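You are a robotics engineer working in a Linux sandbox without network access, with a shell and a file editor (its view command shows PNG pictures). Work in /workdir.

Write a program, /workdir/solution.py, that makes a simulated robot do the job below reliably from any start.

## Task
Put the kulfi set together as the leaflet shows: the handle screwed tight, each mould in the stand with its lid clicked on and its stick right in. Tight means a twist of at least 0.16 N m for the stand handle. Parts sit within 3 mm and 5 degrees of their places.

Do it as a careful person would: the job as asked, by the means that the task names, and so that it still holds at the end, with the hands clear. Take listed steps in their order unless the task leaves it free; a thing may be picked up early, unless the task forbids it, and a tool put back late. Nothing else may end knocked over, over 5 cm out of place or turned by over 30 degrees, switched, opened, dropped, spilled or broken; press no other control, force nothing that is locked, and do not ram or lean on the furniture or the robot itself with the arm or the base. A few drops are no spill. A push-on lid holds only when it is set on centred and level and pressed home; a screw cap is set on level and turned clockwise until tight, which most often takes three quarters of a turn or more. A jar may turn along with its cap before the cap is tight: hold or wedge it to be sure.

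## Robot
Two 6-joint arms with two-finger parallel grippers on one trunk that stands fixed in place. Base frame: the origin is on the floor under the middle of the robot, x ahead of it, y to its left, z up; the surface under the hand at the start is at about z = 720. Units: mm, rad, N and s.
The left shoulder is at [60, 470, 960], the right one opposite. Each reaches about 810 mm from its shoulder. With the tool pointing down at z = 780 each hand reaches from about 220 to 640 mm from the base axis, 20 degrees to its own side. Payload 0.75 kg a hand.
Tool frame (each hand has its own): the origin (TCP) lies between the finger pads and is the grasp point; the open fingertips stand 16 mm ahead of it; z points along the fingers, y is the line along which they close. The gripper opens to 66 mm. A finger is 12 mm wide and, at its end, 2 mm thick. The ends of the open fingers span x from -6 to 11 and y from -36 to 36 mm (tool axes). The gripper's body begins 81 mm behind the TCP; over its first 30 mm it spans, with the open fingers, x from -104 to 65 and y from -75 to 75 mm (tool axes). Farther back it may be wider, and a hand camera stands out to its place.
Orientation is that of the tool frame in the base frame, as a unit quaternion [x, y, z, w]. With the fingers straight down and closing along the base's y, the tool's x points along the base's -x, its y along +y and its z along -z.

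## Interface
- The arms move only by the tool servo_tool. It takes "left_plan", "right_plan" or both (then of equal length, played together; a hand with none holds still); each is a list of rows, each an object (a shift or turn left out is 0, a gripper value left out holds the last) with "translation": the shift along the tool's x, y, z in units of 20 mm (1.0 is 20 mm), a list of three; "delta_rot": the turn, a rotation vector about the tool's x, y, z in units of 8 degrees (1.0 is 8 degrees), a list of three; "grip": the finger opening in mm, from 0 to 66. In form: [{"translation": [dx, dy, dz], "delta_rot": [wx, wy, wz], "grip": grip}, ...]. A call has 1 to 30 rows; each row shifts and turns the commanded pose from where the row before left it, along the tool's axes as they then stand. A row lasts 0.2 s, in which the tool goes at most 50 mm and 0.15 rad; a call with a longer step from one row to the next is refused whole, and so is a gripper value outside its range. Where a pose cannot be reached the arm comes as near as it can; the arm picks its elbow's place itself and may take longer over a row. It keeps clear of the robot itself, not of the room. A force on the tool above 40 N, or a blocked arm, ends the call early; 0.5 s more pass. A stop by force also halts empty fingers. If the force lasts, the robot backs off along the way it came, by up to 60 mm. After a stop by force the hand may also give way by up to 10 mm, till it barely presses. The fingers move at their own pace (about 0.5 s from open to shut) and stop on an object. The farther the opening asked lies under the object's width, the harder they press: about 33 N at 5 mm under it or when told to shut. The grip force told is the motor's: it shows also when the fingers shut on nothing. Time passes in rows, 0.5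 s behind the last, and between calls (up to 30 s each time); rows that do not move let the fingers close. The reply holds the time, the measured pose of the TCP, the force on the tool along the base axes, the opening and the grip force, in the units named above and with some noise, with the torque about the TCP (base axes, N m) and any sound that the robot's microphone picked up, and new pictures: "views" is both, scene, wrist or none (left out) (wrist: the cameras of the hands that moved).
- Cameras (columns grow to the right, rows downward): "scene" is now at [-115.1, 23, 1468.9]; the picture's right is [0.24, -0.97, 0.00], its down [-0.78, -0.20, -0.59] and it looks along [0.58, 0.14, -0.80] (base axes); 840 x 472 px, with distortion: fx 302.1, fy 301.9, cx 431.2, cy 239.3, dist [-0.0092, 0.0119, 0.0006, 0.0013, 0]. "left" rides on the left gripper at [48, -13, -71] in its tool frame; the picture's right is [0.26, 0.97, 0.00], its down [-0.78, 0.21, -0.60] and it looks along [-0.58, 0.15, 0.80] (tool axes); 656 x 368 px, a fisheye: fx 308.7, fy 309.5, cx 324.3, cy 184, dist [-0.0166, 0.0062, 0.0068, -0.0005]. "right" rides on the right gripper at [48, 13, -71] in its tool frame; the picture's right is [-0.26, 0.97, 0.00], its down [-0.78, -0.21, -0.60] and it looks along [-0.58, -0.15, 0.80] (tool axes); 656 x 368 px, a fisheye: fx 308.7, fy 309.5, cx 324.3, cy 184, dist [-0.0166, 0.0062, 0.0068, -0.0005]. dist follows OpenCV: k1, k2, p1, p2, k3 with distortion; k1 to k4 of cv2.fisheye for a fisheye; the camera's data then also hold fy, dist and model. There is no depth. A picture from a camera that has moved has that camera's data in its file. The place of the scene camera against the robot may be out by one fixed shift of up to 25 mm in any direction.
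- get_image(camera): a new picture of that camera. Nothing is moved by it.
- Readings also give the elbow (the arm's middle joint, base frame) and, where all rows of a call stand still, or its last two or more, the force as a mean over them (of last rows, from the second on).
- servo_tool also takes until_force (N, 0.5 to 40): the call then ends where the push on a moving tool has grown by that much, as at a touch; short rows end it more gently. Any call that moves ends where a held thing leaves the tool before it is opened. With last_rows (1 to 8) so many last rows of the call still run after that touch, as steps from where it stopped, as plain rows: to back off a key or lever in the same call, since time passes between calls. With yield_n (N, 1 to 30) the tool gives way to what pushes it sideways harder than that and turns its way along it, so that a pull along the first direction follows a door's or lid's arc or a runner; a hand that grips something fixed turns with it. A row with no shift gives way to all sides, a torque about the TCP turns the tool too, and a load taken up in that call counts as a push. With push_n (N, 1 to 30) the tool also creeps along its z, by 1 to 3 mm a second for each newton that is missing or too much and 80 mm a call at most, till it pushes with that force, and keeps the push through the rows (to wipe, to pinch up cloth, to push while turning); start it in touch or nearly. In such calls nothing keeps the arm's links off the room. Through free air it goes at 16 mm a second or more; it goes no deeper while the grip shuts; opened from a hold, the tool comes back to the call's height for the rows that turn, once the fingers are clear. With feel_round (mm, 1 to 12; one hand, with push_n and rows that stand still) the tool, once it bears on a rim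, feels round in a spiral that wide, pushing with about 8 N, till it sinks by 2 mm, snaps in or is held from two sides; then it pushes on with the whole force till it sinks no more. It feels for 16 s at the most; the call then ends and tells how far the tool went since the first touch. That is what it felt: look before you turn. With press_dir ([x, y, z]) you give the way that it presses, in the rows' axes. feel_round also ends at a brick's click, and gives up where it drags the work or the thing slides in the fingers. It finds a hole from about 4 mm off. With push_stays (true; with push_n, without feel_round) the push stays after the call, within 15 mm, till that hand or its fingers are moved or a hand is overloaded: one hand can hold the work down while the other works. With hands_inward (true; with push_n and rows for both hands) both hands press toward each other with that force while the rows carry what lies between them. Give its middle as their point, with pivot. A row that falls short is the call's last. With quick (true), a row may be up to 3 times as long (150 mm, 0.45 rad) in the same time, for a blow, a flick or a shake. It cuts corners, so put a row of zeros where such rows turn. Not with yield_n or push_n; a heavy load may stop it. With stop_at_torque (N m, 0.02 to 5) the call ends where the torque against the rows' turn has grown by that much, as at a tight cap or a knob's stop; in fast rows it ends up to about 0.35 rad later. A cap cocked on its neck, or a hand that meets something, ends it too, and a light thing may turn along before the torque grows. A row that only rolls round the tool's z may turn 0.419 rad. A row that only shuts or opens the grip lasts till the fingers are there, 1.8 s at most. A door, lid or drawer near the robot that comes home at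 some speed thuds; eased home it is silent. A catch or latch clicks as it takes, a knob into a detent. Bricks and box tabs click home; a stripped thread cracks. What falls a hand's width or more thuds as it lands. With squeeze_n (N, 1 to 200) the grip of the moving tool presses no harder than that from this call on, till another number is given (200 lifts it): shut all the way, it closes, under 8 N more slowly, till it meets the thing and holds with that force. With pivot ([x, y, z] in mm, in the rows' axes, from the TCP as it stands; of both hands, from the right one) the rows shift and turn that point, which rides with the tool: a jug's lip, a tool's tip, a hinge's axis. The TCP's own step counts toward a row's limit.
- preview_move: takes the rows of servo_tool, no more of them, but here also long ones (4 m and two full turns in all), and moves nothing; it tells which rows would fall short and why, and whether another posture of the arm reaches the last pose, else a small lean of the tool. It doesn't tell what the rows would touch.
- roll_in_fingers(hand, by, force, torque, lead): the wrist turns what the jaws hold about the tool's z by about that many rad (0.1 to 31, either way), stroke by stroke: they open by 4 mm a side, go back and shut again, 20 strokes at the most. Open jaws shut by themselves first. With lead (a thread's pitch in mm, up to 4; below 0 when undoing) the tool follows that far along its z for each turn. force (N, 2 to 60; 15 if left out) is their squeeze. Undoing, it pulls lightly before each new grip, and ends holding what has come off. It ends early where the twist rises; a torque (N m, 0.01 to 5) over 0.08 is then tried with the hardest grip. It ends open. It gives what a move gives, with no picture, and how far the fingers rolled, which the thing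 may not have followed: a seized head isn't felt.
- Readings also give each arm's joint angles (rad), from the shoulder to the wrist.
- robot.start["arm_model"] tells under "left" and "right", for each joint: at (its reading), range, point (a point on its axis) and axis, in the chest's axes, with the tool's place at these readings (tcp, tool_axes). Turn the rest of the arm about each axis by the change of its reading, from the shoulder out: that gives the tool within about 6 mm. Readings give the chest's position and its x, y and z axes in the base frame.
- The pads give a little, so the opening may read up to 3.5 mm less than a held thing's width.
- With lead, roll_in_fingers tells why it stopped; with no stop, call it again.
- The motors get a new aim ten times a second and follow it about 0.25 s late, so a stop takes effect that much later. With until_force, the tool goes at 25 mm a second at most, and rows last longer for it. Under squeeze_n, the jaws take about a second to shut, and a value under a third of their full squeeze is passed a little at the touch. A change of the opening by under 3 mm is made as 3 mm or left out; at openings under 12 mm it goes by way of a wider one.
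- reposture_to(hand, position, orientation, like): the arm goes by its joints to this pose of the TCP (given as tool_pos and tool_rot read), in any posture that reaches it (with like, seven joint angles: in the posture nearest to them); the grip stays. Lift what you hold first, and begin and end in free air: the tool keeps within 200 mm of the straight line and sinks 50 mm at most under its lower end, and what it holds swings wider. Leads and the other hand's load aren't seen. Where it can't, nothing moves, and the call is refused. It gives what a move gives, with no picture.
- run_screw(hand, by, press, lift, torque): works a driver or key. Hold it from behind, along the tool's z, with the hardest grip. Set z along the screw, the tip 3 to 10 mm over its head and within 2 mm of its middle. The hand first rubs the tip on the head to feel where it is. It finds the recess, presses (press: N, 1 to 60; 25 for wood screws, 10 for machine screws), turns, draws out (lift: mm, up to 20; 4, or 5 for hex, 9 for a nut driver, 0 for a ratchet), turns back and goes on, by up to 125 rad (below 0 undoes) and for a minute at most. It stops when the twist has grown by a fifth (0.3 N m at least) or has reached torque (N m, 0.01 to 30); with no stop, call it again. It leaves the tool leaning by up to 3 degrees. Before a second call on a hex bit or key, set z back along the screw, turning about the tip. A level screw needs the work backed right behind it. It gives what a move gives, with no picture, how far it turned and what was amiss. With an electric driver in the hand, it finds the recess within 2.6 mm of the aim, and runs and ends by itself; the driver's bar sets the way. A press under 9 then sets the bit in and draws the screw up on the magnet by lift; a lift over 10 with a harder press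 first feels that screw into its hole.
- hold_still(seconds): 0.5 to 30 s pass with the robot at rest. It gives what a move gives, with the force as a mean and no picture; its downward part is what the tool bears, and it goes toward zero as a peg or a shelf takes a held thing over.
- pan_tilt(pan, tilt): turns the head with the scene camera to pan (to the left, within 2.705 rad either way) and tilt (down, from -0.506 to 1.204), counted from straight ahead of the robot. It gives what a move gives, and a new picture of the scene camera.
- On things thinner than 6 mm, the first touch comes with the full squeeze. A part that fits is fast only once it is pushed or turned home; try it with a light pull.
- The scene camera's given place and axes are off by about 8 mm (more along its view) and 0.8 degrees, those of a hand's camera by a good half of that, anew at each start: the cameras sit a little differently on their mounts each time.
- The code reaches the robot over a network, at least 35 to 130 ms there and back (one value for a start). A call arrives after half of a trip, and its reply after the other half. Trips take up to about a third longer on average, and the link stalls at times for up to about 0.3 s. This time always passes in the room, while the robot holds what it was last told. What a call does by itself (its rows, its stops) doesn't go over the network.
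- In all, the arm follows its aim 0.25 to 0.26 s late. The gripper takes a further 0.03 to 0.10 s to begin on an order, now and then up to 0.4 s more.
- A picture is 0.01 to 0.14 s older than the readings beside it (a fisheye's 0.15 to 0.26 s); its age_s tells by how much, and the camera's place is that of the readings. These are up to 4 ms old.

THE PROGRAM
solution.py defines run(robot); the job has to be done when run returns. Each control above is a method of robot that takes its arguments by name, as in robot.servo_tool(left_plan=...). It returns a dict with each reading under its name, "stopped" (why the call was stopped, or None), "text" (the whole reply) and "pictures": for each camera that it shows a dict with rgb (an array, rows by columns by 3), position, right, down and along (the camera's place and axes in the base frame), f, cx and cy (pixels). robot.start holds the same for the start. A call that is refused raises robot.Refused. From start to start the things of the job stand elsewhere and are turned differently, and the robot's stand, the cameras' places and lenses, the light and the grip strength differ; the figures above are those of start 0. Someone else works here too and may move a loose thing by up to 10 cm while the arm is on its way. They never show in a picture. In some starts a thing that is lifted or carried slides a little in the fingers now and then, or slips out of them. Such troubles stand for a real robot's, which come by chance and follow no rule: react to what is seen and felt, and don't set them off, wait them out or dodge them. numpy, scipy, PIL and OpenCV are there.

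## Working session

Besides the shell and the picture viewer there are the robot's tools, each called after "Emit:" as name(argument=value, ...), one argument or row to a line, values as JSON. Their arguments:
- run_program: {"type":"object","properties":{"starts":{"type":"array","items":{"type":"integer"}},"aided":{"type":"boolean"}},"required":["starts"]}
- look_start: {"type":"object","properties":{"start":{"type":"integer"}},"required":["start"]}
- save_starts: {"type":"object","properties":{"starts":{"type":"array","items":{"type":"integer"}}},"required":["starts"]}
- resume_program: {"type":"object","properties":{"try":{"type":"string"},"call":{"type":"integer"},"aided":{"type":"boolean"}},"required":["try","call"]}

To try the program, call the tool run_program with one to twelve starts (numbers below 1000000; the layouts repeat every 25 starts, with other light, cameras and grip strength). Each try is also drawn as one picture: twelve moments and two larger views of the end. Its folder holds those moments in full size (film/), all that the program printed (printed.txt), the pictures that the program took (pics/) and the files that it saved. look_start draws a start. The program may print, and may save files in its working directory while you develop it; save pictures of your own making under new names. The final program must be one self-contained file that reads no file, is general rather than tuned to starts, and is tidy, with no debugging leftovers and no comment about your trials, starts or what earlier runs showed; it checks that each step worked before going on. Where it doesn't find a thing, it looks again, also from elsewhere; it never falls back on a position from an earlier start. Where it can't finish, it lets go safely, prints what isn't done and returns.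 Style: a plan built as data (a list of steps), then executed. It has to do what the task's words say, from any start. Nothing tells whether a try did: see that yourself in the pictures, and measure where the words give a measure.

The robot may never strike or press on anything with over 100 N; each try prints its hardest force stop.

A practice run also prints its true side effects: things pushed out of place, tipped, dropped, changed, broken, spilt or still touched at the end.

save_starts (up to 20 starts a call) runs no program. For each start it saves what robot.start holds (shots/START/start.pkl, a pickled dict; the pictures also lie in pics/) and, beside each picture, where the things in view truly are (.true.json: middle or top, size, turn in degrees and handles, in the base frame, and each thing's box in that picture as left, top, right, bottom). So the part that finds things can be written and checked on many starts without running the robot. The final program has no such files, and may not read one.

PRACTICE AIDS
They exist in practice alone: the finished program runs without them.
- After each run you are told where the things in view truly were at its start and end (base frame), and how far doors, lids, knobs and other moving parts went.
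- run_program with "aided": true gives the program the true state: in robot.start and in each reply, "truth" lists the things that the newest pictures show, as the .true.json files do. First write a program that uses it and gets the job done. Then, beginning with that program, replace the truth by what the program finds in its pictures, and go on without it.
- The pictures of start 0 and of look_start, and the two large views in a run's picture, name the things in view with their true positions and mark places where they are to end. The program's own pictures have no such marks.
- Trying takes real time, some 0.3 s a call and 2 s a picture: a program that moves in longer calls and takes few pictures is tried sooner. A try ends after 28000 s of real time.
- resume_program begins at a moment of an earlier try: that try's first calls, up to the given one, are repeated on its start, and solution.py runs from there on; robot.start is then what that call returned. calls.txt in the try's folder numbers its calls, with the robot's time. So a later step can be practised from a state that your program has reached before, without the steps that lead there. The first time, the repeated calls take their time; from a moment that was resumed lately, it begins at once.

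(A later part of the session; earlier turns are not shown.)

Emit:
run_program(
  starts=[0],
  aided=true,
)

```text
start 0: the program ran to its end; ended at 56 s after 44 calls; force stops 0; side effects: none; picture: runs/002_start0/film.png
truly, at the start (base frame, mm): kulfi stand middle [466.0, 189.0, 754.0], turned -113.0 degrees; kulfi mould middle [270.0, 291.0, 765.0], turned 1.0 degrees; kulfi stick middle [603.0, 35.0, 785.0], turned -121.0 degrees; kulfi mould middle [276.0, 373.0, 765.0], turned 137.0 degrees; kulfi stick middle [578.0, -8.0, 785.0], turned -121.0 degrees; kulfi mould middle [392.0, 331.0, 765.0], turned -141.0 degrees; kulfi stick middle [552.0, -51.0, 785.0], turned -121.0 degrees; kulfi mould middle [349.0, 504.0, 765.0], turned 122.0 degrees; kulfi stick middle [525.0, -92.0, 785.0], turned -121.0 degrees; mould lid middle [269.0, 37.0, 731.0], turned -55.0 degrees; mould lid middle [286.0, -73.0, 731.0], turned -88.0 degrees; mould lid middle [400.0, 4.0, 731.0], turned -97.0 degrees; mould lid middle [412.0, -134.0, 731.0], turned -80.0 degrees; stand handle middle [540.0, 377.0, 785.0], turned -69.0 degrees; stick block middle [565.0, -28.0, 740.0], turned -121.0 degrees
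truly, at the end (base frame, mm): kulfi stand middle [466.0, 189.0, 754.0], turned -113.0 degrees; kulfi mould middle [270.0, 291.0, 765.0], turned 1.0 degrees; kulfi stick middle [603.0, 35.0, 785.0], turned -121.0 degrees; kulfi mould middle [276.0, 373.0, 765.0], turned 137.0 degrees; kulfi stick middle [578.0, -8.0, 785.0], turned -121.0 degrees; kulfi mould middle [392.0, 331.0, 765.0], turned -141.0 degrees; kulfi stick middle [552.0, -51.0, 785.0], turned -121.0 degrees; kulfi mould middle [349.0, 504.0, 765.0], turned 122.0 degrees; kulfi stick middle [525.0, -92.0, 785.0], turned -121.0 degrees; mould lid middle [269.0, 37.0, 731.0], turned -55.0 degrees; mould lid middle [286.0, -73.0, 731.0], turned -88.0 degrees; mould lid middle [400.0, 4.0, 731.0], turned -97.0 degrees; mould lid middle [412.0, -134.0, 731.0], turned -80.0 degrees; stand handle middle [540.0, 377.0, 785.0], turned -69.0 degrees; stick block middle [565.0, -28.0, 740.0], turned -121.0 degrees
[ 0.69  0.34 -0.23] [9.5, -6.6, 1.8] None
left 20.8 cmd [466. 191. 950.] err [ 1.5 -0.6 -6.1] [ 0.69  0.34 -0.23] [10.2, -7.4, 1.9] None
left 21.7 cmd [466. 192. 950.] err [ 0.9 -1.1 -7.1] [ 0.8   0.57 -0.23] [8.3, -6.5, 0.3] None
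left 22.7 cmd [466. 193. 950.] err [ 0.  -1.5 -8. ] [ 0.8   0.69 -0.23] [11.2, -9.1, 0.5] None
left 23.7 cmd [466. 194. 950.] err [ 0.2 -1.4 -8.8] [ 0.92  0.69 -0.11] [9.0, -7.4, -1.2] None
left 24.7 cmd [466. 195. 950.] err [ 0.3 -2.1 -8.8] [ 0.92  0.69 -0.11] [10.0, -8.0, -0.4] None
left 25.7 cmd [466. 194. 950.] err [ 0.3 -1.1 -8.8] [ 0.92  0.69 -0.11] [9.8, -8.3, -0.1] None
left 26.6 cmd [466. 193. 950.] err [ 0.2 -0.1 -8.8] [ 0.92  0.69 -0.11] [2.0, -1.0, -2.5] None
left 27.6 cmd [466. 192. 950.] err [-0.1  1.1 -8.8] [ 0.92  0.8  -0.11] [-1.9, 1.2, -3.9] None
left 28.6 cmd [466. 191. 950.] err [-0.1  2.1 -8.8] [ 0.92  0.8  -0.11] [-0.3, -0.1, -3.1] None
left 29.6 cmd [466. 190. 950.] err [ 0.3  2.9 -8.3] [ 0.92  0.69 -0.11] [-2.9, 2.2, -3.9] None
left 30.6 cmd [466. 189. 950.] err [ 0.3  3.9 -8.3] [ 0.92  0.69 -0.11] [-3.2, 2.8, -4.1] None
left 32.1 cmd [440. 189. 860.] err [3.6 1.7 4.2] [ 0.   -0.57 -0.11] [2.1, 0.0, 3.4] None
left 33.3 cmd [430. 189. 830.] err [4.4 0.6 5.4] [-0.11 -0.69 -0.11] [0.8, -0.6, 3.7] None
left 34.9 cmd [380. 189. 850.] err [ 2.1  1.8 -3.7] [1.01 0.18 0.22] [6.1, -7.6, -3.0] None
left 36.7 cmd [450. 300. 900.] err [-1.1  1.4  1.1] [ 0.   -0.23  0.11] [-9.3, 3.7, -1.0] None
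left 38.3 cmd [530. 377. 890.] err [-2.1 -0.4  1.1] [-0.11  0.    0.11] [-10.5, 2.1, 0.1] None
left 40.3 cmd [380. 331. 850.] err [ 2.5  0.5 -2.6] [0.23 0.23 0.  ] [8.2, -2.5, -2.4] None
left 42.3 cmd [ 380.  400. 1000.] err [-2.3 -0.7 -6.6] [0.11 0.69 0.  ] [-0.2, -0.9, -4.7] None
right 44.7 cmd [400.   4. 950.] err [ -1.1 -11.    5.8] [ 0.23 -0.11  0.23] [-5.7, -9.0, -1.0] None
right 46.7 cmd [390.   4. 790.] err [  2.9 -10.1   8.3] [ 0.69 -0.34 -0.11] [1.6, 2.0, 3.4] None
right 48.3 cmd [390.   4. 900.] err [ -1.7 -14.5 -12.9] [-1.26  1.15  0.  ] [-0.1, -1.8, -4.9] None
right 49.5 cmd [500. -30. 880.] err [-50.    4.9  10.4] [0.11 0.11 0.23] [-4.6, -4.7, 2.3] None
right 51.2 cmd [450. -30. 860.] err [-46.4  -2.8  -3.5] [-1.14  0.76 -0.14] [3.7, 4.6, -3.7] None
right 53.1 cmd [ 550. -100.  980.] err [-48.9   1.5  -4.7] [-0.51  1.28  0.08] [-1.1, -1.1, -5.9] None
right 55.5 cmd [ 380. -250. 1000.] err [-45.7   3.6   7.1] [ 0.34 -0.11  0.23] [7.0, 6.4, 1.9] None
dict_keys(['stopped', 'text', 'taken', 'truth', 'pictures']) taken
```

```bash
cd /workdir; ls runs/002_start0 runs/002_start0/pics; head -c 6000 runs/002_start0/printed.txt | cut -c1-600; head -5 runs/002_start0/calls.txt | cut -c1-400
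```

```text
runs/002_start0:
calls.txt
film
film.png
log.pkl
pics
printed.txt
solution.py

runs/002_start0/pics:
000_left.json
000_left.png
000_right.json
000_right.png
000_scene.json
000_scene.png
002_left.json
002_left.png
035_left.json
035_left.png
036_left.json
036_left.png
037_left.json
037_left.png
040_left.json
040_left.png
041_left.json
041_left.png
043_left.json
043_left.png
045_right.json
045_right.png
048_right.json
048_right.png
049_right.json
049_right.png
050_right.json
050_right.png
052_right.json
052_right.png
052_scene.json
052_scene.png
053_left.json
053_left.png
['Refused', 'start']
right 2.0 cmd [ 380. -250. 1000.] err [ 0.   2.  -2.9] [ 0.34  0.34 -0.11] [8.8, 6.5, 2.1] None
time: 2.0
left_tool_pos: [443.6, 352.3, 1004.9]
left_tool_rot: [0.001, 1.0, 0.004, -0.009]
left_force: [-1.8, 0.8, 0.1]
left_moment: [-0.11, -0.12, -0.03]
left_gripper_width: 65.9
left_finger_force: 0.0
left_joint angles: [0.3, 0.166, 0.0, 1.545, -0.003, 1.452, 0.297]
left_elbow: [163.0, 437.8, 1245.9]
right_tool_pos: [380.0, -248.0, 997.1]
right_tool_rot: [0.001, 1.0, 0.003, -0.003]
right_force: [8.8, 6.5, 2.1]
right_moment: [-0.07, 0.08, -0.09]
right_gripper_width: 65.9
right_finger_force: 0.1
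right_joint angles: [0.602, 0.12, 0.0, 1.632, 0.009, 1.393, 0.602]
right_elbow: [138.1, -416.0, 1251.1]
right joints allow a turn about the tool's z of: [2.443, -3.665]
chest position: [-0.0, 0.1, 960.0]
chest axes: [[1.0, 0.0, 0.0], [0.0, 1.0, 0.0], [0.0, 0.0, 1.0]]
head pan, tilt: [0.246, 0.934]
left 4.0 cmd [466. 189. 950.] err [ 0.6  2.1 -0.1] [ 0.34 -0.11 -0.34] [-9.9, 7.2, -1.4] None
time: 4.0
left_tool_pos: [466.6, 191.1, 949.9]
left_tool_rot: [0.003, 1.0, 0.003, 0.001]
left_force: [-9.9, 7.2, -1.4]
left_moment: [-0.08, -0.15, -0.1]
left_gripper_width: 65.9
left_finger_force: 0.1
left_joint angles: [0.604, 0.503, 0.0, 1.216, -0.005, 1.424, 0.599]
left_elbow: [222.0, 358.0, 1194.0]
right_tool_pos: [379.9, -248.0, 997.1]
right_tool_rot: [0.001, 1.0, 0.003, -0.003]
right_force: [7.9, 6.1, 1.3]
right_moment: [-0.1, 0.06, -0.11]
right_gripper_width: 65.9
right_finger_force: 0.0
right_joint angles: [0.602, 0.12, 0.0, 1.632, 0.009, 1.393, 0.602]
right_elbow: [138.1, -416.0, 1251.1]
left joints allow a turn about the tool's z of: [3.665, -2.443]
chest position: [-0.0, 0.1, 960.0]
chest axes: [[1.0, 0.0, 0.0], [0.0, 1.0, 0.0], [0.0, 0.0, 1.0]]
head pan, tilt: [0.246, 0.934]
dict_keys(['stopped', 'text', 'time', 'left_tool_pos', 'left_tool_rot', 'left_force', 'left_moment', 'left_gripper_width', 'left_finger_force', 'left_joint angles', 'left_elbow', 'right_tool_pos', 'right_tool_rot', 'right_force', 'right_moment', 'right_gripper_width', 'right_finger_force', 'right_joint angles', 'right_elbow', "left joints allow a turn about the tool's z of", 'chest position', 'chest axes', 'head pan, tilt', 'truth', 'pictures'])
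[{'name': 'kulfi stand', 'centre': [466.0, 189.0, 754.0], 'size': [146.0, 146.0, 68.0], 'yaw': -113.0, 'tilt': 0, 'foot_top_z': [720.0, 788.0]}, {'name': 'kulfi mould', 'centre': [270.0, 291.0, 765.0], 'size': [42.0, 42.0, 90.0], 'yaw': 1.0, 'tilt': 0, 'foot_top_z': [720.0, 810.0]}, {'name': 'kulfi stick', 'centre': [603.0, 35.0, 785.0], 'size': [13.0, 13.0, 114.0], 'yaw': -121.0, 'tilt': 2, 'foot_top_z': [728.0, 842.0]}, {'name': 'kulfi mould', 'centre': [276.0, 373.0, 765.0], 'size': [42.0, 42.0, 90.0], 'yaw': 137.0, 'tilt': 0, 'foot_top_z': [720.0, 810.0]}, {'name': 'kulfi stick', 'centre':
left 5.0 cmd [466. 189. 950.] err [0.7 2.1 0. ] [ 0.34 -0.11 -0.34] [-10.1, 7.6, -3.1] None
left 5.9 cmd [466. 189. 950.] err [0.7 2.1 0. ] [ 0.34 -0.11 -0.34] [-11.0, 6.8, -2.7] None
left 6.9 cmd [466. 189. 950.] err [0.7 2.1 0. ] [ 0.34 -0.11 -0.34] [-11.0, 7.1, -2.4] None
left 7.9 cmd [467. 189. 950.] err [ 0.3  1.6 -0.1] [ 0.34 -0.11 -0.34] [-10.3, 6.2, -1.5] None
left 8.9 cmd [468. 189. 950.] err [-0.7  1.6 -0.1] [ 0.34 -0.11 -0.34] [-10.5, 6.8, -2.1] None
left 9.9 cmd [469. 189. 950.] err [-1.1  0.9 -0.4] [ 0.34  0.   -0.34] [-10.7, 7.9, -2.4] None
left 10.8 cmd [470. 189. 950.] err [-1.6  0.6  0.1] [ 0.34  0.   -0.34] [-11.5, 7.1, -2.5] None
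left 11.8 cmd [471. 189. 950.] err [-1.2 -0.2  0.7] [ 0.34  0.   -0.34] [-7.6, 3.9, -0.7] None
left 12.8 cmd [472. 189. 950.] err [-2.2 -0.2  0.6] [ 0.34  0.   -0.34] [-9.8, 6.4, -2.9] None
left 13.8 cmd [471. 189. 950.] err [-1.2 -0.2  0.6] [ 0.34  0.   -0.34] [-9.7, 6.4, -1.7] None
left 14.8 cmd [470. 189. 950.] err [-0.2 -0.2  0.7] [ 0.34  0.   -0.34] [-5.1, 2.7, -0.3] None
left 15.7 cmd [469. 189. 950.] err [ 1.3 -0.6  0.7] [ 0.23 -0.23 -0.34] [3.9, -2.9, 2.1] None
left 16.7 cmd [468. 189. 950.] err [ 2.3 -0.6  0.7] [ 0.23 -0.23 -0.34] [4.5, -2.9, 1.8] None
left 17.7 cmd [467. 189. 950.] err [ 1.9  0.3 -2.6] [ 0.46  0.11 -0.34] [7.6, -4.5, 2.1] None
left 18.7 cmd [466. 189. 950.] err [ 2.6  0.7 -4.1] [ 0.57  0.34 -0.23] [7.4, -5.0, 1.2] None
left 19.8 cmd [466. 190. 950.] err [ 1.6  0.3 -5.9] [ 0.69  0.34 -0.23
1 2.0 s servo_tool
2 4.0 s servo_tool
3 5.0 s servo_tool
4 5.9 s servo_tool
5 6.9 s servo_tool
```

```bash
cd /workdir; cat > mont.py <<'E'
import sys,cv2,numpy as np
out=sys.argv[1]; cols=int(sys.argv[2]); sc=float(sys.argv[3]); fs=sys.argv[4:]
ims=[]
for f in fs:
    im=cv2.imread(f); im=cv2.resize(im,None,fx=sc,fy=sc,interpolation=cv2.INTER_CUBIC if sc>1 else cv2.INTER_AREA)
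    cv2.putText(im,f.split('/')[-1],(5,18),0,0.55,(0,255,255),1); ims.append(im)
h=max(i.shape[0] for i in ims); w=max(i.shape[1] for i in ims)
ims=[cv2.copyMakeBorder(i,0,h-i.shape[0],0,w-i.shape[1],0) for i in ims]
while len(ims)%cols: ims.append(ims[0]*0)
cv2.imwrite(out,np.vstack([np.hstack(ims[i:i+cols]) for i in range(0,len(ims),cols)]))
E
P=runs/002_start0/pics; python3 mont.py v/a.png 2 1.4 $P/002_left.png $P/035_left.png $P/036_left.png $P/037_left.png $P/040_left.png $P/041_left.png;  python3 mont.py v/b.png 2 1.4 $P/045_right.png $P/048_right.png $P/049_right.png $P/050_right.png
python3 - <<'E'
import pickle,json,numpy as np
for i in range(20):
    d=pickle.load(open(f'/workdir/shots/{i}/start.pkl','rb'))
    print(i,d['chest position'],d['arm_model']['left']['point'][1],d['left_tool_pos'],d['right_tool_pos'],d['head pan, tilt'],d['pictures']['scene']['position'],d['pictures']['scene']['f'],d['pictures']['left']['f'],d['pictures']['right']['f'])
E
```

```text
0 [-0.0, 0.1, 960.0] [60.0, 470.0, 0.0] [443.7, 352.1, 1004.9] [343.4, -76.6, 996.1] [0.246, 0.934] [-115.1   23.  1468.9] 302.1 308.7 308.7
1 [-0.1, -0.1, 960.2] [60.0, 470.0, 0.0] [327.4, 132.7, 1002.1] [327.0, -133.5, 1025.3] [-0.086, 1.019] [-120.2   -7.3 1461.2] 357.6 308.7 308.7
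2 [0.0, 0.1, 960.0] [60.0, 470.0, 0.0] [338.6, 98.7, 990.2] [354.1, -221.5, 1038.2] [0.07, 1.037] [-121.9    6.  1459.7] 337.0 308.7 308.7
3 [-0.1, -0.1, 960.1] [60.0, 470.0, 0.0] [348.3, 57.6, 1022.1] [434.1, -251.3, 975.1] [-0.133, 0.887] [-109.2  -13.  1473.6] 375.5 308.7 308.7
4 [0.1, -0.1, 959.9] [60.0, 470.0, 0.0] [350.9, 32.3, 968.2] [372.5, -424.6, 1029.3] [-0.431, 0.777] [-109.8  -44.6 1484.9] 361.5 308.7 308.7
5 [-0.1, 0.0, 959.9] [60.0, 470.0, 0.0] [352.2, 21.1, 1027.2] [420.7, -361.9, 1013.4] [-0.459, 0.981] [-125.9  -40.1 1464.5] 346.3 308.7 308.7
6 [0.1, 0.1, 960.0] [60.0, 470.0, 0.0] [312.5, 167.3, 1038.4] [330.3, -122.4, 986.6] [0.026, 0.988] [-117.     2.4 1464.1] 353.9 308.7 308.7
7 [-0.1, 0.1, 959.9] [60.0, 470.0, 0.0] [404.9, 96.0, 958.3] [433.8, -382.6, 1046.0] [0.215, 0.744] [-100.3   23.2 1488.4] 341.6 308.7 308.7
8 [-0.1, -0.1, 960.1] [60.0, 470.0, 0.0] [319.9, 151.9, 1023.2] [318.4, -152.4, 1027.0] [0.204, 0.77] [-101.8   21.7 1485.6] 356.0 308.7 308.7
9 [0.1, 0.0, 960.0] [60.0, 470.0, 0.0] [277.1, 83.7, 1056.7] [337.6, -246.7, 1060.7] [-0.075, 0.981] [-116.6   -6.8 1464.7] 387.5 308.7 308.7
10 [-0.0, -0.1, 959.9] [60.0, 470.0, 0.0] [284.8, 47.0, 1046.0] [448.8, -379.0, 1009.6] [-0.012, 0.857] [-1.0600e+02 -1.2000e+00  1.4766e+03] 316.9 308.7 308.7
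11 [0.1, 0.2, 960.0] [60.0, 470.0, 0.0] [331.8, 122.6, 1040.6] [373.1, -185.9, 979.4] [-0.29, 1.042] [-125.7  -24.2 1459.2] 298.8 308.7 308.7
12 [0.0, -0.1, 959.9] [60.0, 470.0, 0.0] [340.2, 93.7, 966.8] [356.7, -217.2, 1052.9] [-0.005, 0.899] [-1.0920e+02 -6.0000e-01  1.4724e+03] 316.1 308.7 308.7
13 [-0.2, 0.1, 960.0] [60.0, 470.0, 0.0] [338.2, 104.1, 1039.0] [405.1, -289.8, 1000.3] [0.204, 1.014] [-121.4   17.8 1461.6] 335.3 308.7 308.7
14 [0.2, -0.2, 960.0] [60.0, 470.0, 0.0] [372.0, 189.8, 989.6] [330.9, -120.5, 1008.2] [0.019, 0.88] [-107.7    1.9 1474.2] 322.2 308.7 308.7
15 [0.1, 0.1, 960.2] [60.0, 470.0, 0.0] [351.6, -10.1, 962.8] [297.3, -361.6, 1064.2] [-0.15, 0.948] [-114.5  -14.  1467.7] 392.0 308.7 308.7
16 [-0.2, 0.0, 960.1] [60.0, 470.0, 0.0] [285.4, -33.1, 935.3] [335.3, -336.7, 980.9] [0.033, 0.789] [-100.8    3.5 1483.6] 299.9 308.7 308.7
17 [-0.2, -0.1, 959.9] [60.0, 470.0, 0.0] [339.4, 98.0, 991.4] [314.2, -728.0, 1015.7] [0.332, 0.819] [-108.7   33.8 1480.3] 293.8 308.7 308.7
18 [-0.1, 0.1, 960.1] [60.0, 470.0, 0.0] [316.0, 159.6, 1051.1] [336.3, -105.3, 1016.6] [-0.136, 0.969] [-116.1  -12.4 1465.8] 314.7 308.7 308.7
19 [0.0, 0.0, 959.9] [60.0, 470.0, 0.0] [278.8, 77.7, 1047.4] [388.4, -150.0, 962.1] [0.169, 0.817] [-104.4   17.6 1480.7] 306.7 308.7 308.7
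```

View /workdir/v/a.png

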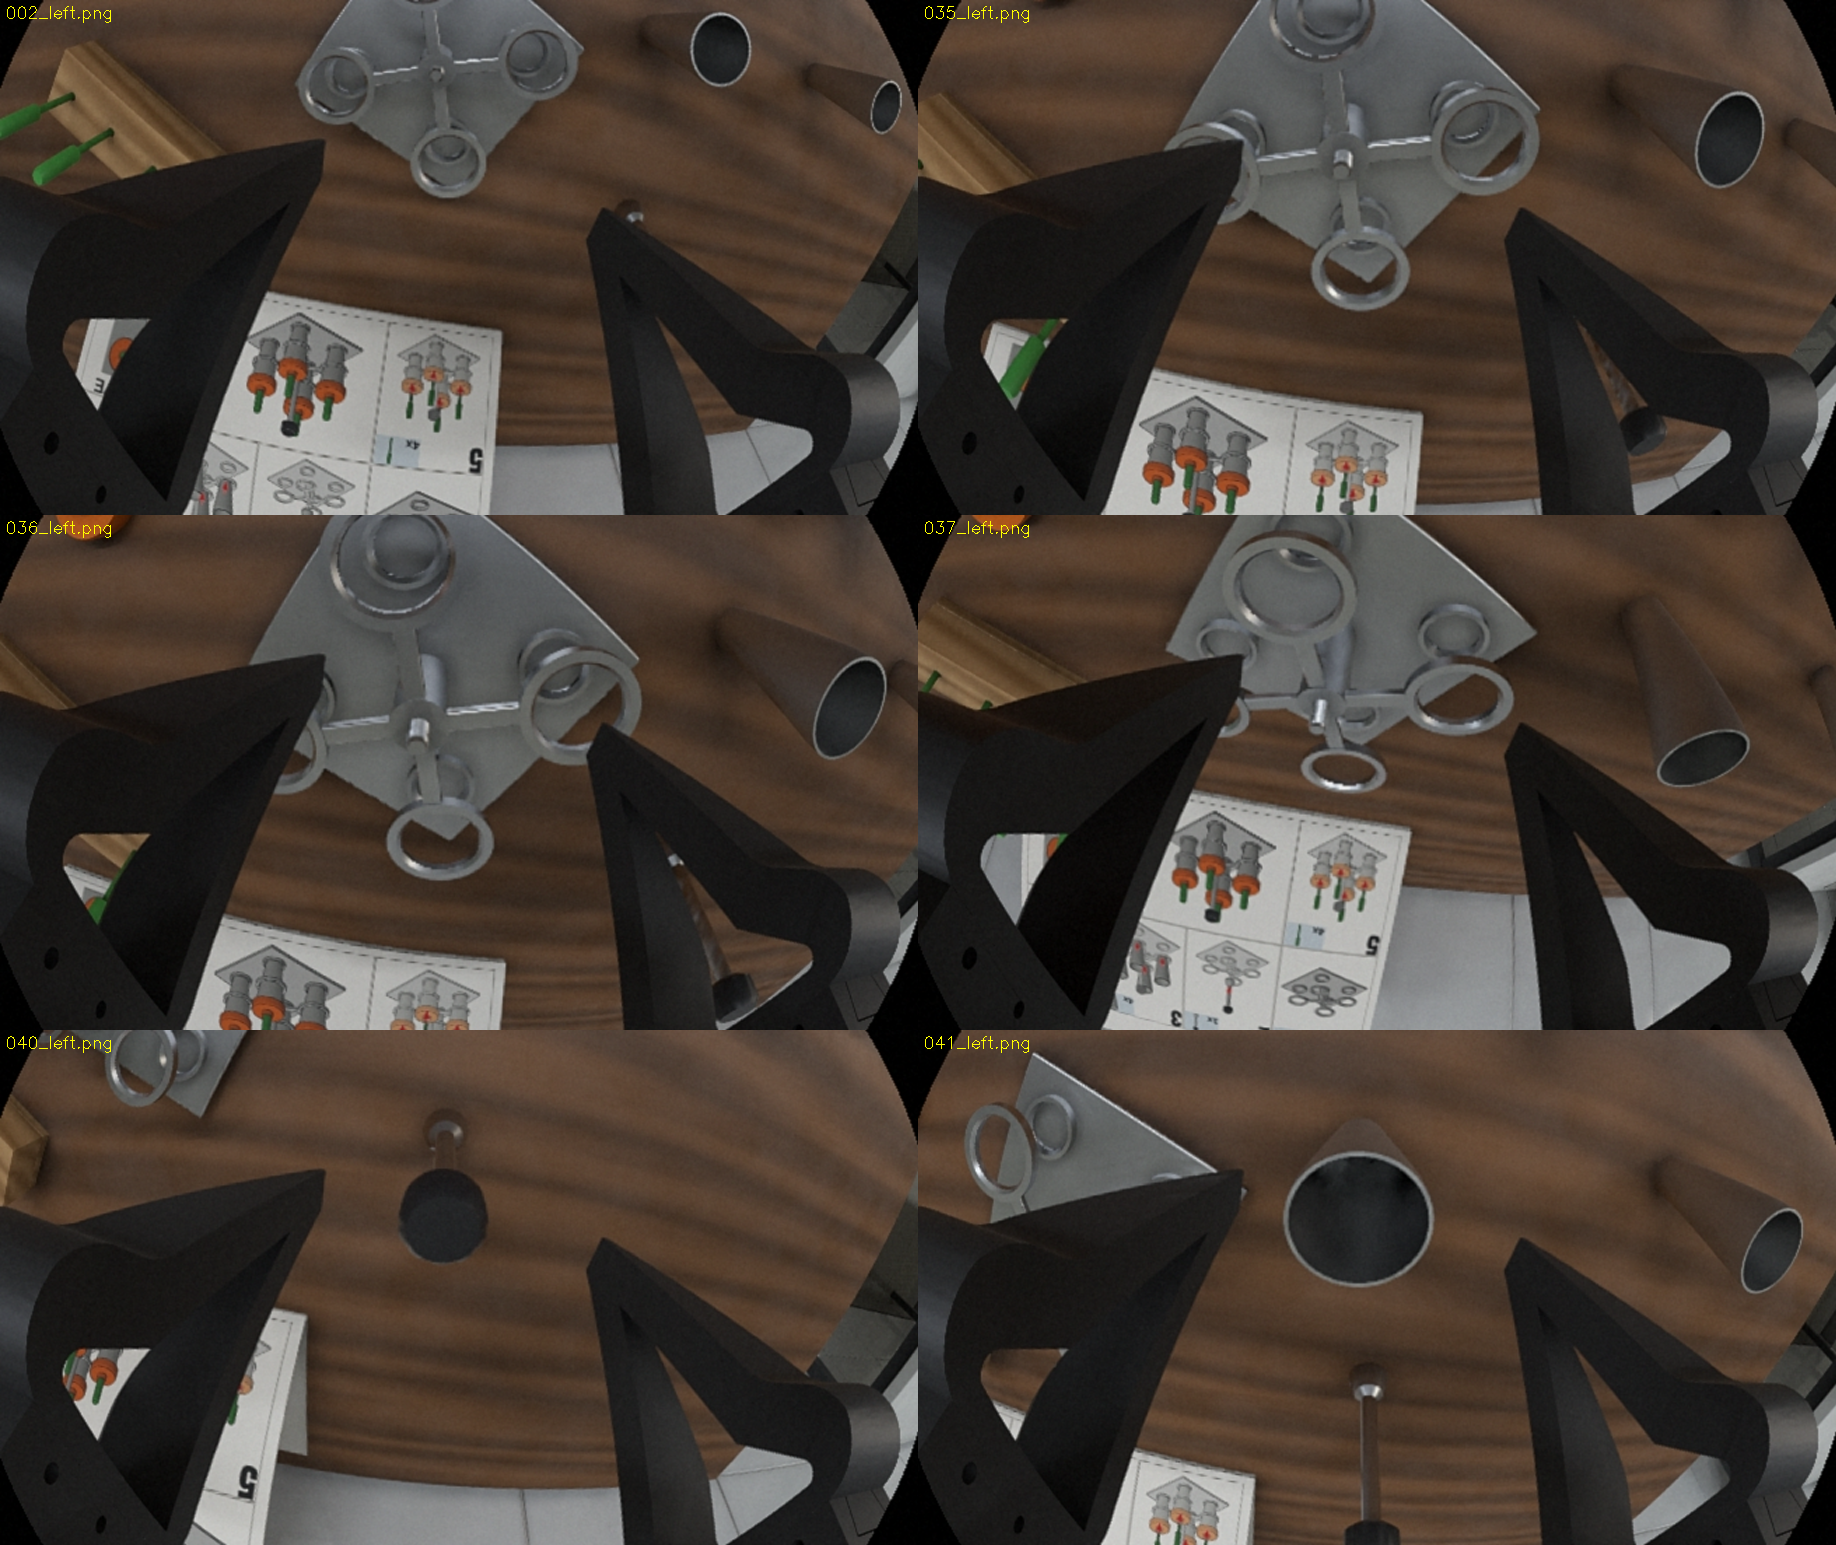

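View /workdir/v/b.png

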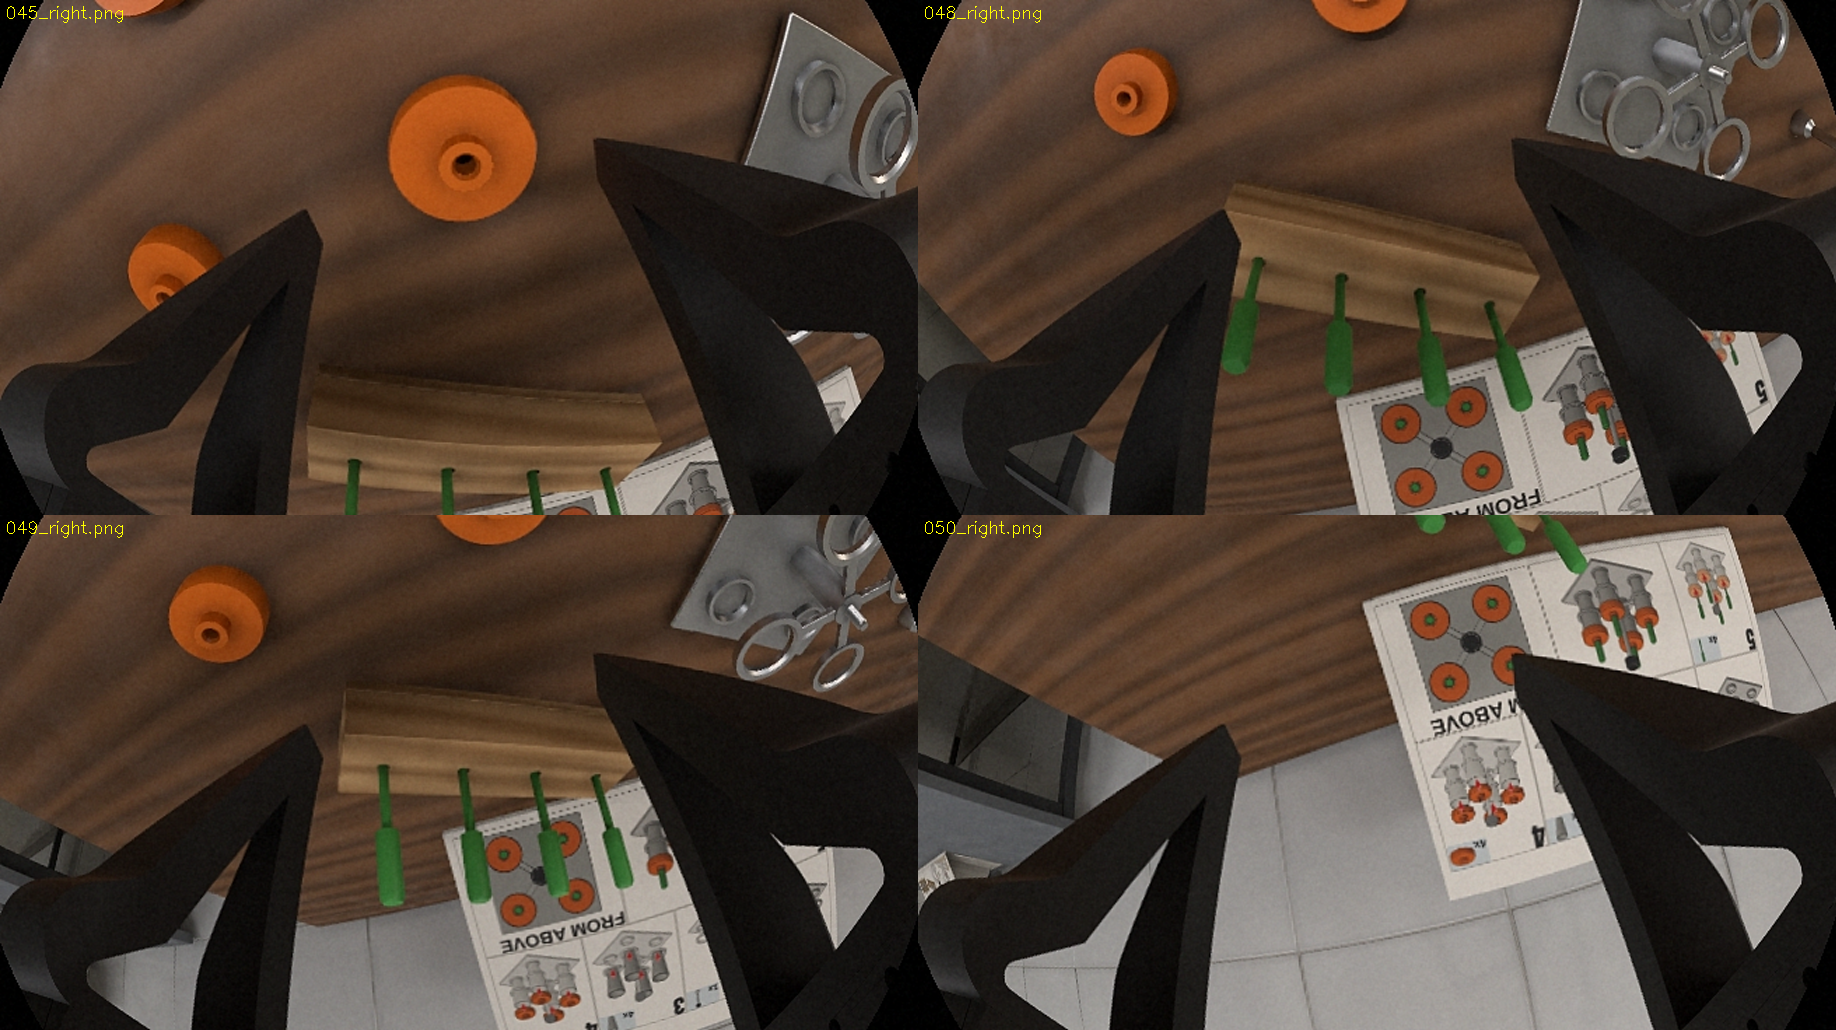

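```bash
cd /workdir
python3 - <<'E'
import pickle,numpy as np
from scipy.spatial.transform import Rotation as Rot
np.set_printoptions(precision=3,suppress=True,linewidth=150)
for s in (0,5):
  d=pickle.load(open(f'shots/{s}/start.pkl','rb'))
  for h in('left','right'):
    m=d['arm_model'][h]; P=np.array(m['point']);A=np.array(m['axis']);q=np.array(m['at']);t=np.array(m['tcp']);R=np.array(m['tool_axes']).T
    for i in range(7):
        if i==2: continue
        r=Rot.from_rotvec(-A[i]/np.linalg.norm(A[i])*q[i]).as_matrix()
        P[i+1:]=(P[i+1:]-P[i])@r.T+P[i];A[i+1:]=A[i+1:]@r.T;t=r@(t-P[i])+P[i];R=r@R
    print(h,np.c_[P,A].round(2).tolist(),t,R.round(3).tolist())
E
```

```text
left [[60.0, 470.0, -48.1, 0.0, 0.0, -1.0], [60.0, 470.0, 0.0, 0.0, 1.0, 0.0], [60.0, 470.0, 0.0, 0.0, 0.0, 0.0], [119.5, 470.03, 300.04, 0.0, 1.0, 0.0], [119.53, 470.0, 500.1, 0.0, 0.0, -1.0], [119.51, 470.01, 600.06, -0.0, 1.0, 0.0], [119.44, 469.95, 704.88, 0.0, 0.0, -1.0]] [119.37  469.946 799.796] [[1.0, 0.001, -0.001], [-0.001, 1.0, -0.0], [0.001, 0.0, 1.0]]
right [[60.0, -470.0, -48.0, 0.0, 0.0, 1.0], [60.0, -470.0, 0.0, -0.0, 1.0, 0.0], [60.0, -470.0, 0.0, 0.0, 0.0, 0.0], [119.54, -470.02, 299.99, -0.0, 1.0, -0.0], [119.49, -469.98, 500.03, 0.0, -0.0, 1.0], [119.56, -470.03, 600.03, -0.0, 1.0, -0.0], [119.62, -470.03, 704.77, 0.0, -0.0, 1.0]] [ 119.509 -469.978  799.8  ] [[1.0, -0.001, -0.001], [0.001, 1.0, -0.0], [0.001, 0.0, 1.0]]
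left [[60.0, 470.0, -48.1, 0.0, 0.0, -1.0], [60.0, 470.0, -0.0, 0.0, 1.0, 0.0], [60.0, 470.0, -0.0, 0.0, 0.0, 0.0], [119.56, 469.96, 299.97, 0.0, 1.0, 0.0], [119.52, 470.02, 499.97, -0.0, 0.0, -1.0], [119.58, 470.0, 600.04, 0.0, 1.0, -0.0], [119.66, 470.04, 704.77, -0.0, -0.0, -1.0]] [119.613 470.026 799.802] [[1.0, 0.001, -0.001], [-0.001, 1.0, 0.0], [0.001, -0.0, 1.0]]
right [[60.0, -470.0, -48.0, 0.0, 0.0, 1.0], [60.0, -470.0, -0.0, 0.0, 1.0, 0.0], [60.0, -470.0, -0.0, 0.0, 0.0, 0.0], [119.57, -469.98, 300.03, 0.0, 1.0, 0.0], [119.62, -470.02, 499.98, 0.0, 0.0, 1.0], [119.59, -470.0, 600.01, -0.0, 1.0, -0.0], [119.59, -469.99, 704.84, 0.0, -0.0, 1.0]] [ 119.506 -469.952  799.757] [[1.0, -0.001, -0.001], [0.001, 1.0, -0.0], [0.001, 0.0, 1.0]]
```

```bash
cd /workdir; mkdir -p src; cat > src/kin.py <<'E'
import numpy as np
import cv2
from scipy.spatial.transform import Rotation

# ---------------------------------------------------------------- geometry

UP = np.array([0.0, 0.0, 1.0])
DOWN = np.diag([-1.0, 1.0, -1.0])
HANDS = ("left", "right")
MIRROR = {"left": np.array([-1.0, 1, 1, -1, 1, -1]), "right": np.ones(6)}
SHOULDER = {"left": np.array([60.0, 470.0, 960.0]), "right": np.array([60.0, -470.0, 960.0])}
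UPPER_ARM = np.array([59.55, 0.0, 300.0])
FOREARM = 300.0
WRIST_TO_TCP = 199.75
Q_LOW = np.array([-3.05, -1.81, 0.035, -3.05, -1.83, -3.05])
Q_HIGH = np.array([3.05, 1.22, 3.10, 3.05, 2.19, 3.05])


def unit(v):
    return v / np.linalg.norm(v)


def wrap(a, period=2 * np.pi):
    return (a + period / 2) % period - period / 2


def rot(v):
    return cv2.Rodrigues(np.array(v, float))[0]


def rotvec(R):
    return Rotation.from_matrix(R).as_rotvec()


def rot_y(a):
    c, s = np.cos(a), np.sin(a)
    return np.array([[c, 0, s], [0, 1, 0], [-s, 0, c]])


def rot_z(a):
    c, s = np.cos(a), np.sin(a)
    return np.array([[c, -s, 0], [s, c, 0], [0, 0, 1]])


def pose(p=(0, 0, 0), R=np.eye(3)):
    T = np.eye(4)
    T[:3, :3], T[:3, 3] = R, p
    return T


def inv(T):
    return pose(-T[:3, :3].T @ T[:3, 3], T[:3, :3].T)


def apply(T, points):
    return np.asarray(points, float) @ T[:3, :3].T + T[:3, 3]


def nudge(T, d):
    """T shifted by d[:3] and turned about its own origin by d[3:], both in the outer axes."""
    return pose(T[:3, 3] + d[:3], rot(d[3:]) @ T[:3, :3])


def difference(A, B):
    """The d for which nudge(B, d) is A."""
    return np.r_[A[:3, 3] - B[:3, 3], rotvec(A[:3, :3] @ B[:3, :3].T)]


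def hand_axes(heading, lean):
    """Tool axes with the fingers down, leaning by lean toward heading; the camera trails."""
    return rot_z(heading) @ rot_y(-lean) @ DOWN


# ---------------------------------------------------------------- arm kinematics

def chain(hand, q):
    """Tool pose, joint points and joint axes; q counts as on the right arm."""
    R1 = rot_z(q[0])
    R2 = R1 @ rot_y(q[1])
    R3 = R2 @ rot_y(q[2])
    R4 = R3 @ rot_z(q[3])
    R5 = R4 @ rot_y(q[4])
    shoulder = SHOULDER[hand]
    elbow = shoulder + R2 @ UPPER_ARM
    wrist = elbow + R3[:, 2] * FOREARM
    tool = pose(wrist + R5[:, 2] * WRIST_TO_TCP, R5 @ rot_z(q[5]))
    points = np.array([shoulder, shoulder, elbow, wrist, wrist, wrist])
    axes = np.array([UP, R1[:, 1], R1[:, 1], R3[:, 2], R4[:, 1], R5[:, 2]])
    return tool, points, axes


def forward(hand, q):
    return chain(hand, q)[0]


def jacobian(hand, q):
    tool, points, axes = chain(hand, q)
    return np.vstack([np.cross(axes, tool[:3, 3] - points).T, axes.T])


def wrist_reach(hand, T):
    return np.linalg.norm(T[:3, 3] - WRIST_TO_TCP * T[:3, 2] - SHOULDER[hand])


def inverse(hand, T):
    """Joint angles for a tool pose with the elbow up and the wrist unflipped, or None."""
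    w = T[:3, 3] - WRIST_TO_TCP * T[:3, 2] - SHOULDER[hand]
    upper, offset = np.linalg.norm(UPPER_ARM), np.arctan2(UPPER_ARM[0], UPPER_ARM[2])
    c = (w @ w - upper ** 2 - FOREARM ** 2) / (2 * upper * FOREARM)
    if abs(c) >= 1:
        return None
    bend = np.arccos(c)
    q1 = np.arctan2(w[1], w[0])
    q2 = np.arctan2(np.hypot(w[0], w[1]), w[2]) - np.arctan2(FOREARM * np.sin(bend), upper + FOREARM * c) - offset
    q3 = bend + offset
    W = (rot_z(q1) @ rot_y(q2 + q3)).T @ T[:3, :3]
    q = np.array([q1, q2, q3, np.arctan2(W[1, 2], W[0, 2]), np.arccos(np.clip(W[2, 2], -1, 1)),
                  np.arctan2(W[2, 1], -W[2, 0])])
    return q if np.all((q > Q_LOW) & (q < Q_HIGH)) else None
E
python3 - <<'E'
import sys;sys.path.insert(0,'src')
from kin import *
import pickle,re
np.set_printoptions(precision=2,suppress=True,linewidth=170)
log=pickle.load(open('runs/002_start0/log.pkl','rb'))
lines=[l for l in open('runs/002_start0/printed.txt') if ' cmd [' in l]
X=[];Y=[]
for r,l in zip(log,lines):
    h=l.split()[0]
    if h!='left':continue
    p=np.array([float(x) for x in re.search(r'cmd \[(.*?)\]',l).group(1).split()])
    R=DOWN if abs(p[0]-380)+abs(p[2]-850)+abs(p[1]-189)>1 else rot_y(np.radians(-25))@DOWN
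    qc=inverse(h,pose(p,R)); q=np.delete(r[h+'_joint angles'],2)*MIRROR[h]
    tau=jacobian(h,q).T@np.r_[np.array(r[h+'_force'])/1000,r[h+'_moment']]
    X.append(qc-q);Y.append(tau)
    print(p,(qc-q)*1000,tau,(forward(h,q)[:3,3]-r[h+'_tool_pos']))
X=np.array(X);Y=np.array(Y)
for i in range(6):
    k=np.polyfit(X[:,i],Y[:,i],1);print(i,k,np.std(Y[:,i]-np.polyval(k,X[:,i])))
E
```

```text
[466. 189. 950.] [-1.42  1.02 -1.4  -5.   -1.02 -6.42] [0.06 0.64 3.23 0.09 2.27 0.1 ] [-0.08 -0.41  0.19]
[466. 189. 950.] [-1.42  1.02 -1.4  -5.   -3.02 -6.42] [0.22 1.55 3.9  0.08 2.42 0.05] [-0.51 -0.18  0.09]
[466. 189. 950.] [-1.42  1.02 -1.4  -5.   -3.02 -6.42] [-0.4   1.31  3.81 -0.12  2.43  0.09] [-0.51 -0.18  0.09]
[466. 189. 950.] [-1.42  1.02 -1.4  -5.   -3.02 -6.42] [-0.27  1.15  3.75 -0.07  2.45  0.08] [-0.51 -0.18  0.09]
[467. 189. 950.] [-0.27  1.15 -1.62 -5.   -2.94 -5.27] [-0.41  0.76  3.27 -0.11  2.3   0.05] [-0.46 -0.13  0.19]
[468. 189. 950.] [ 0.88  4.29 -6.86 -5.   -0.84 -4.12] [-0.23  1.03  3.54 -0.06  2.37  0.06] [-0.46 -0.13  0.19]
[469. 189. 950.] [ 2.02  0.45 -4.13 -5.   -1.73 -2.98] [0.2  1.21 3.82 0.11 2.53 0.02] [-0.01 -0.15 -0.6 ]
[470. 189. 950.] [ 3.16  1.62 -3.43 -5.   -3.6  -1.84] [-0.29  1.24  3.87 -0.15  2.56 -0.04] [ 0.01 -0.21 -0.31]
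[471. 189. 950.] [ 4.3   1.81 -0.77 -5.   -4.45 -0.7 ] [-0.52  0.45  2.27 -0.23  1.71 -0.02] [-0.32 -0.15 -0.02]
[472. 189. 950.] [ 5.43  5.01 -6.13 -5.   -2.29  0.43] [-0.14  1.5   3.62 -0.05  2.28 -0.  ] [-0.32 -0.15  0.08]
[471. 189. 950.] [ 4.3   1.81 -0.77 -5.   -4.45 -0.7 ] [-0.09  0.91  3.25 -0.03  2.27 -0.02] [-0.32 -0.15  0.08]
[470. 189. 950.] [ 3.16 -1.38  4.57 -5.   -6.6  -1.84] [-0.36  0.26  1.53 -0.13  1.2   0.03] [-0.32 -0.15 -0.02]
[469. 189. 950.] [ 2.02 -4.55 11.87 -5.   -6.73 -2.98] [-0.09 -0.96 -1.67 -0.04 -0.85  0.  ] [-0.09 -0.25  0.57]
[468. 189. 950.] [ 0.88 -7.71 17.14 -5.   -8.84 -4.12] [ 0.04 -0.82 -1.7   0.06 -0.95  0.04] [-0.09 -0.25  0.57]
[467. 189. 950.] [ -0.27 -10.85  12.38  -5.    -5.94  -5.27] [ 0.22 -1.   -2.62  0.11 -1.62  0.08] [ 0.14 -0.35  0.9 ]
[466. 189. 950.] [ -1.42 -15.98  11.6   -5.    -6.02  -5.42] [-0.1  -0.61 -2.43  0.02 -1.67  0.13] [-0.46 -0.13 -0.37]
[466. 190. 950.] [  0.25 -18.14   8.18  -5.    -4.45  -3.75] [-0.08 -0.97 -3.27  0.01 -2.19  0.05] [-0.38 -0.09 -0.63]
[466. 191. 950.] [  1.92 -20.28  11.75  -5.    -5.87  -2.08] [-0.2  -1.03 -3.56 -0.01 -2.4   0.04] [-0.28 -0.19 -0.43]
[466. 192. 950.] [  3.6  -22.42  12.3   -5.    -7.28  -0.4 ] [-0.29 -0.23 -2.6  -0.12 -2.   -0.03] [-0.29 -0.27 -0.31]
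[466. 193. 950.] [  5.28 -21.54   8.82  -5.    -4.68   1.28] [-0.5  -0.36 -3.59 -0.25 -2.72 -0.07] [-0.13 -0.36  0.01]
[466. 194. 950.] [  4.96 -21.66   7.33  -5.    -3.07   2.96] [-0.44  0.42 -2.51 -0.23 -2.28 -0.06] [-0.28 -0.3   0.32]
[466. 195. 950.] [  4.64 -23.76  10.81  -5.    -4.45   3.64] [-0.41  0.04 -3.   -0.17 -2.47 -0.07] [0.18 0.21 0.32]
[466. 194. 950.] [  2.96 -21.66   7.33  -5.    -3.07   1.96] [-0.58 -0.1  -3.08 -0.26 -2.46 -0.08] [0.18 0.21 0.32]
[466. 193. 950.] [  1.28 -19.54   3.82  -5.    -1.68   0.28] [ 0.16  1.06  0.05  0.1  -0.58 -0.01] [0.28 0.21 0.32]
[466. 192. 950.] [ -0.4  -17.42   0.3   -5.    -2.28  -1.4 ] [-0.03  1.82  1.56  0.07  0.29 -0.01] [0.25 0.23 0.33]
[466. 191. 950.] [ -2.08 -15.28  -3.25  -5.    -0.87  -3.08] [-0.2   1.44  0.86 -0.03 -0.06  0.08] [0.25 0.23 0.33]
[466. 190. 950.] [ -3.75 -13.14  -4.82  -5.    -0.45  -4.75] [0.02 1.86 1.93 0.03 0.59 0.07] [0.1  0.27 0.42]
[466. 189. 950.] [ -5.42 -10.98  -8.4   -5.     0.98  -6.42] [0.19 1.94 2.1  0.11 0.68 0.06] [0.1  0.27 0.42]
[440. 189. 860.] [-4.73  6.06  5.13 -5.   -3.6  -4.73] [ 0.51 -1.6  -1.31  0.25 -0.17  0.08] [-0.49 -0.09  0.06]
[430. 189. 830.] [-3.53  5.31 10.74 -7.   -6.45 -3.53] [-0.09 -1.73 -1.19  0.05 -0.08  0.09] [-0.15 -0.24 -0.15]
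[380. 189. 850.] [ -4.09 -15.74  11.1   -2.79 -11.74  -4.3 ] [-0.71  0.32 -2.73  0.27 -1.53  0.03] [ 0.37 -0.03  0.04]
[450. 300. 900.] [-3.06  8.21 -7.93  0.    2.31 -1.06] [-0.11  0.93  3.45 -0.06  1.92 -0.01] [0.12 0.44 0.22]
[530. 377. 890.] [  1.65   7.48 -10.74   2.     1.85   1.65] [ 0.1   0.56  3.1   0.02  2.01 -0.1 ] [-0.45 -0.28 -0.54]
[380. 331. 850.] [ -2.78 -13.96  10.12  -2.    -0.56  -2.78] [ 0.24 -0.02 -2.7   0.18 -1.61  0.09] [ 0.12 -0.24  0.04]
[ 380.  400. 1000.] [  2.64  -5.89 -15.81   2.     9.3    0.64] [-0.2   1.39  1.22 -0.12 -0.15 -0.1 ] [-0.07 -0.06  0.06]
0 [-38.41  -0.12] 0.24268544224852712
1 [16.37  0.53] 0.9972099204078597
2 [-285.98    1.16] 1.5687230394870426
3 [ 3.69 -0.  ] 0.1311343217173046
4 [178.58   0.75] 1.7412471839436752
5 [-18.81  -0.03] 0.02986624991801147
```

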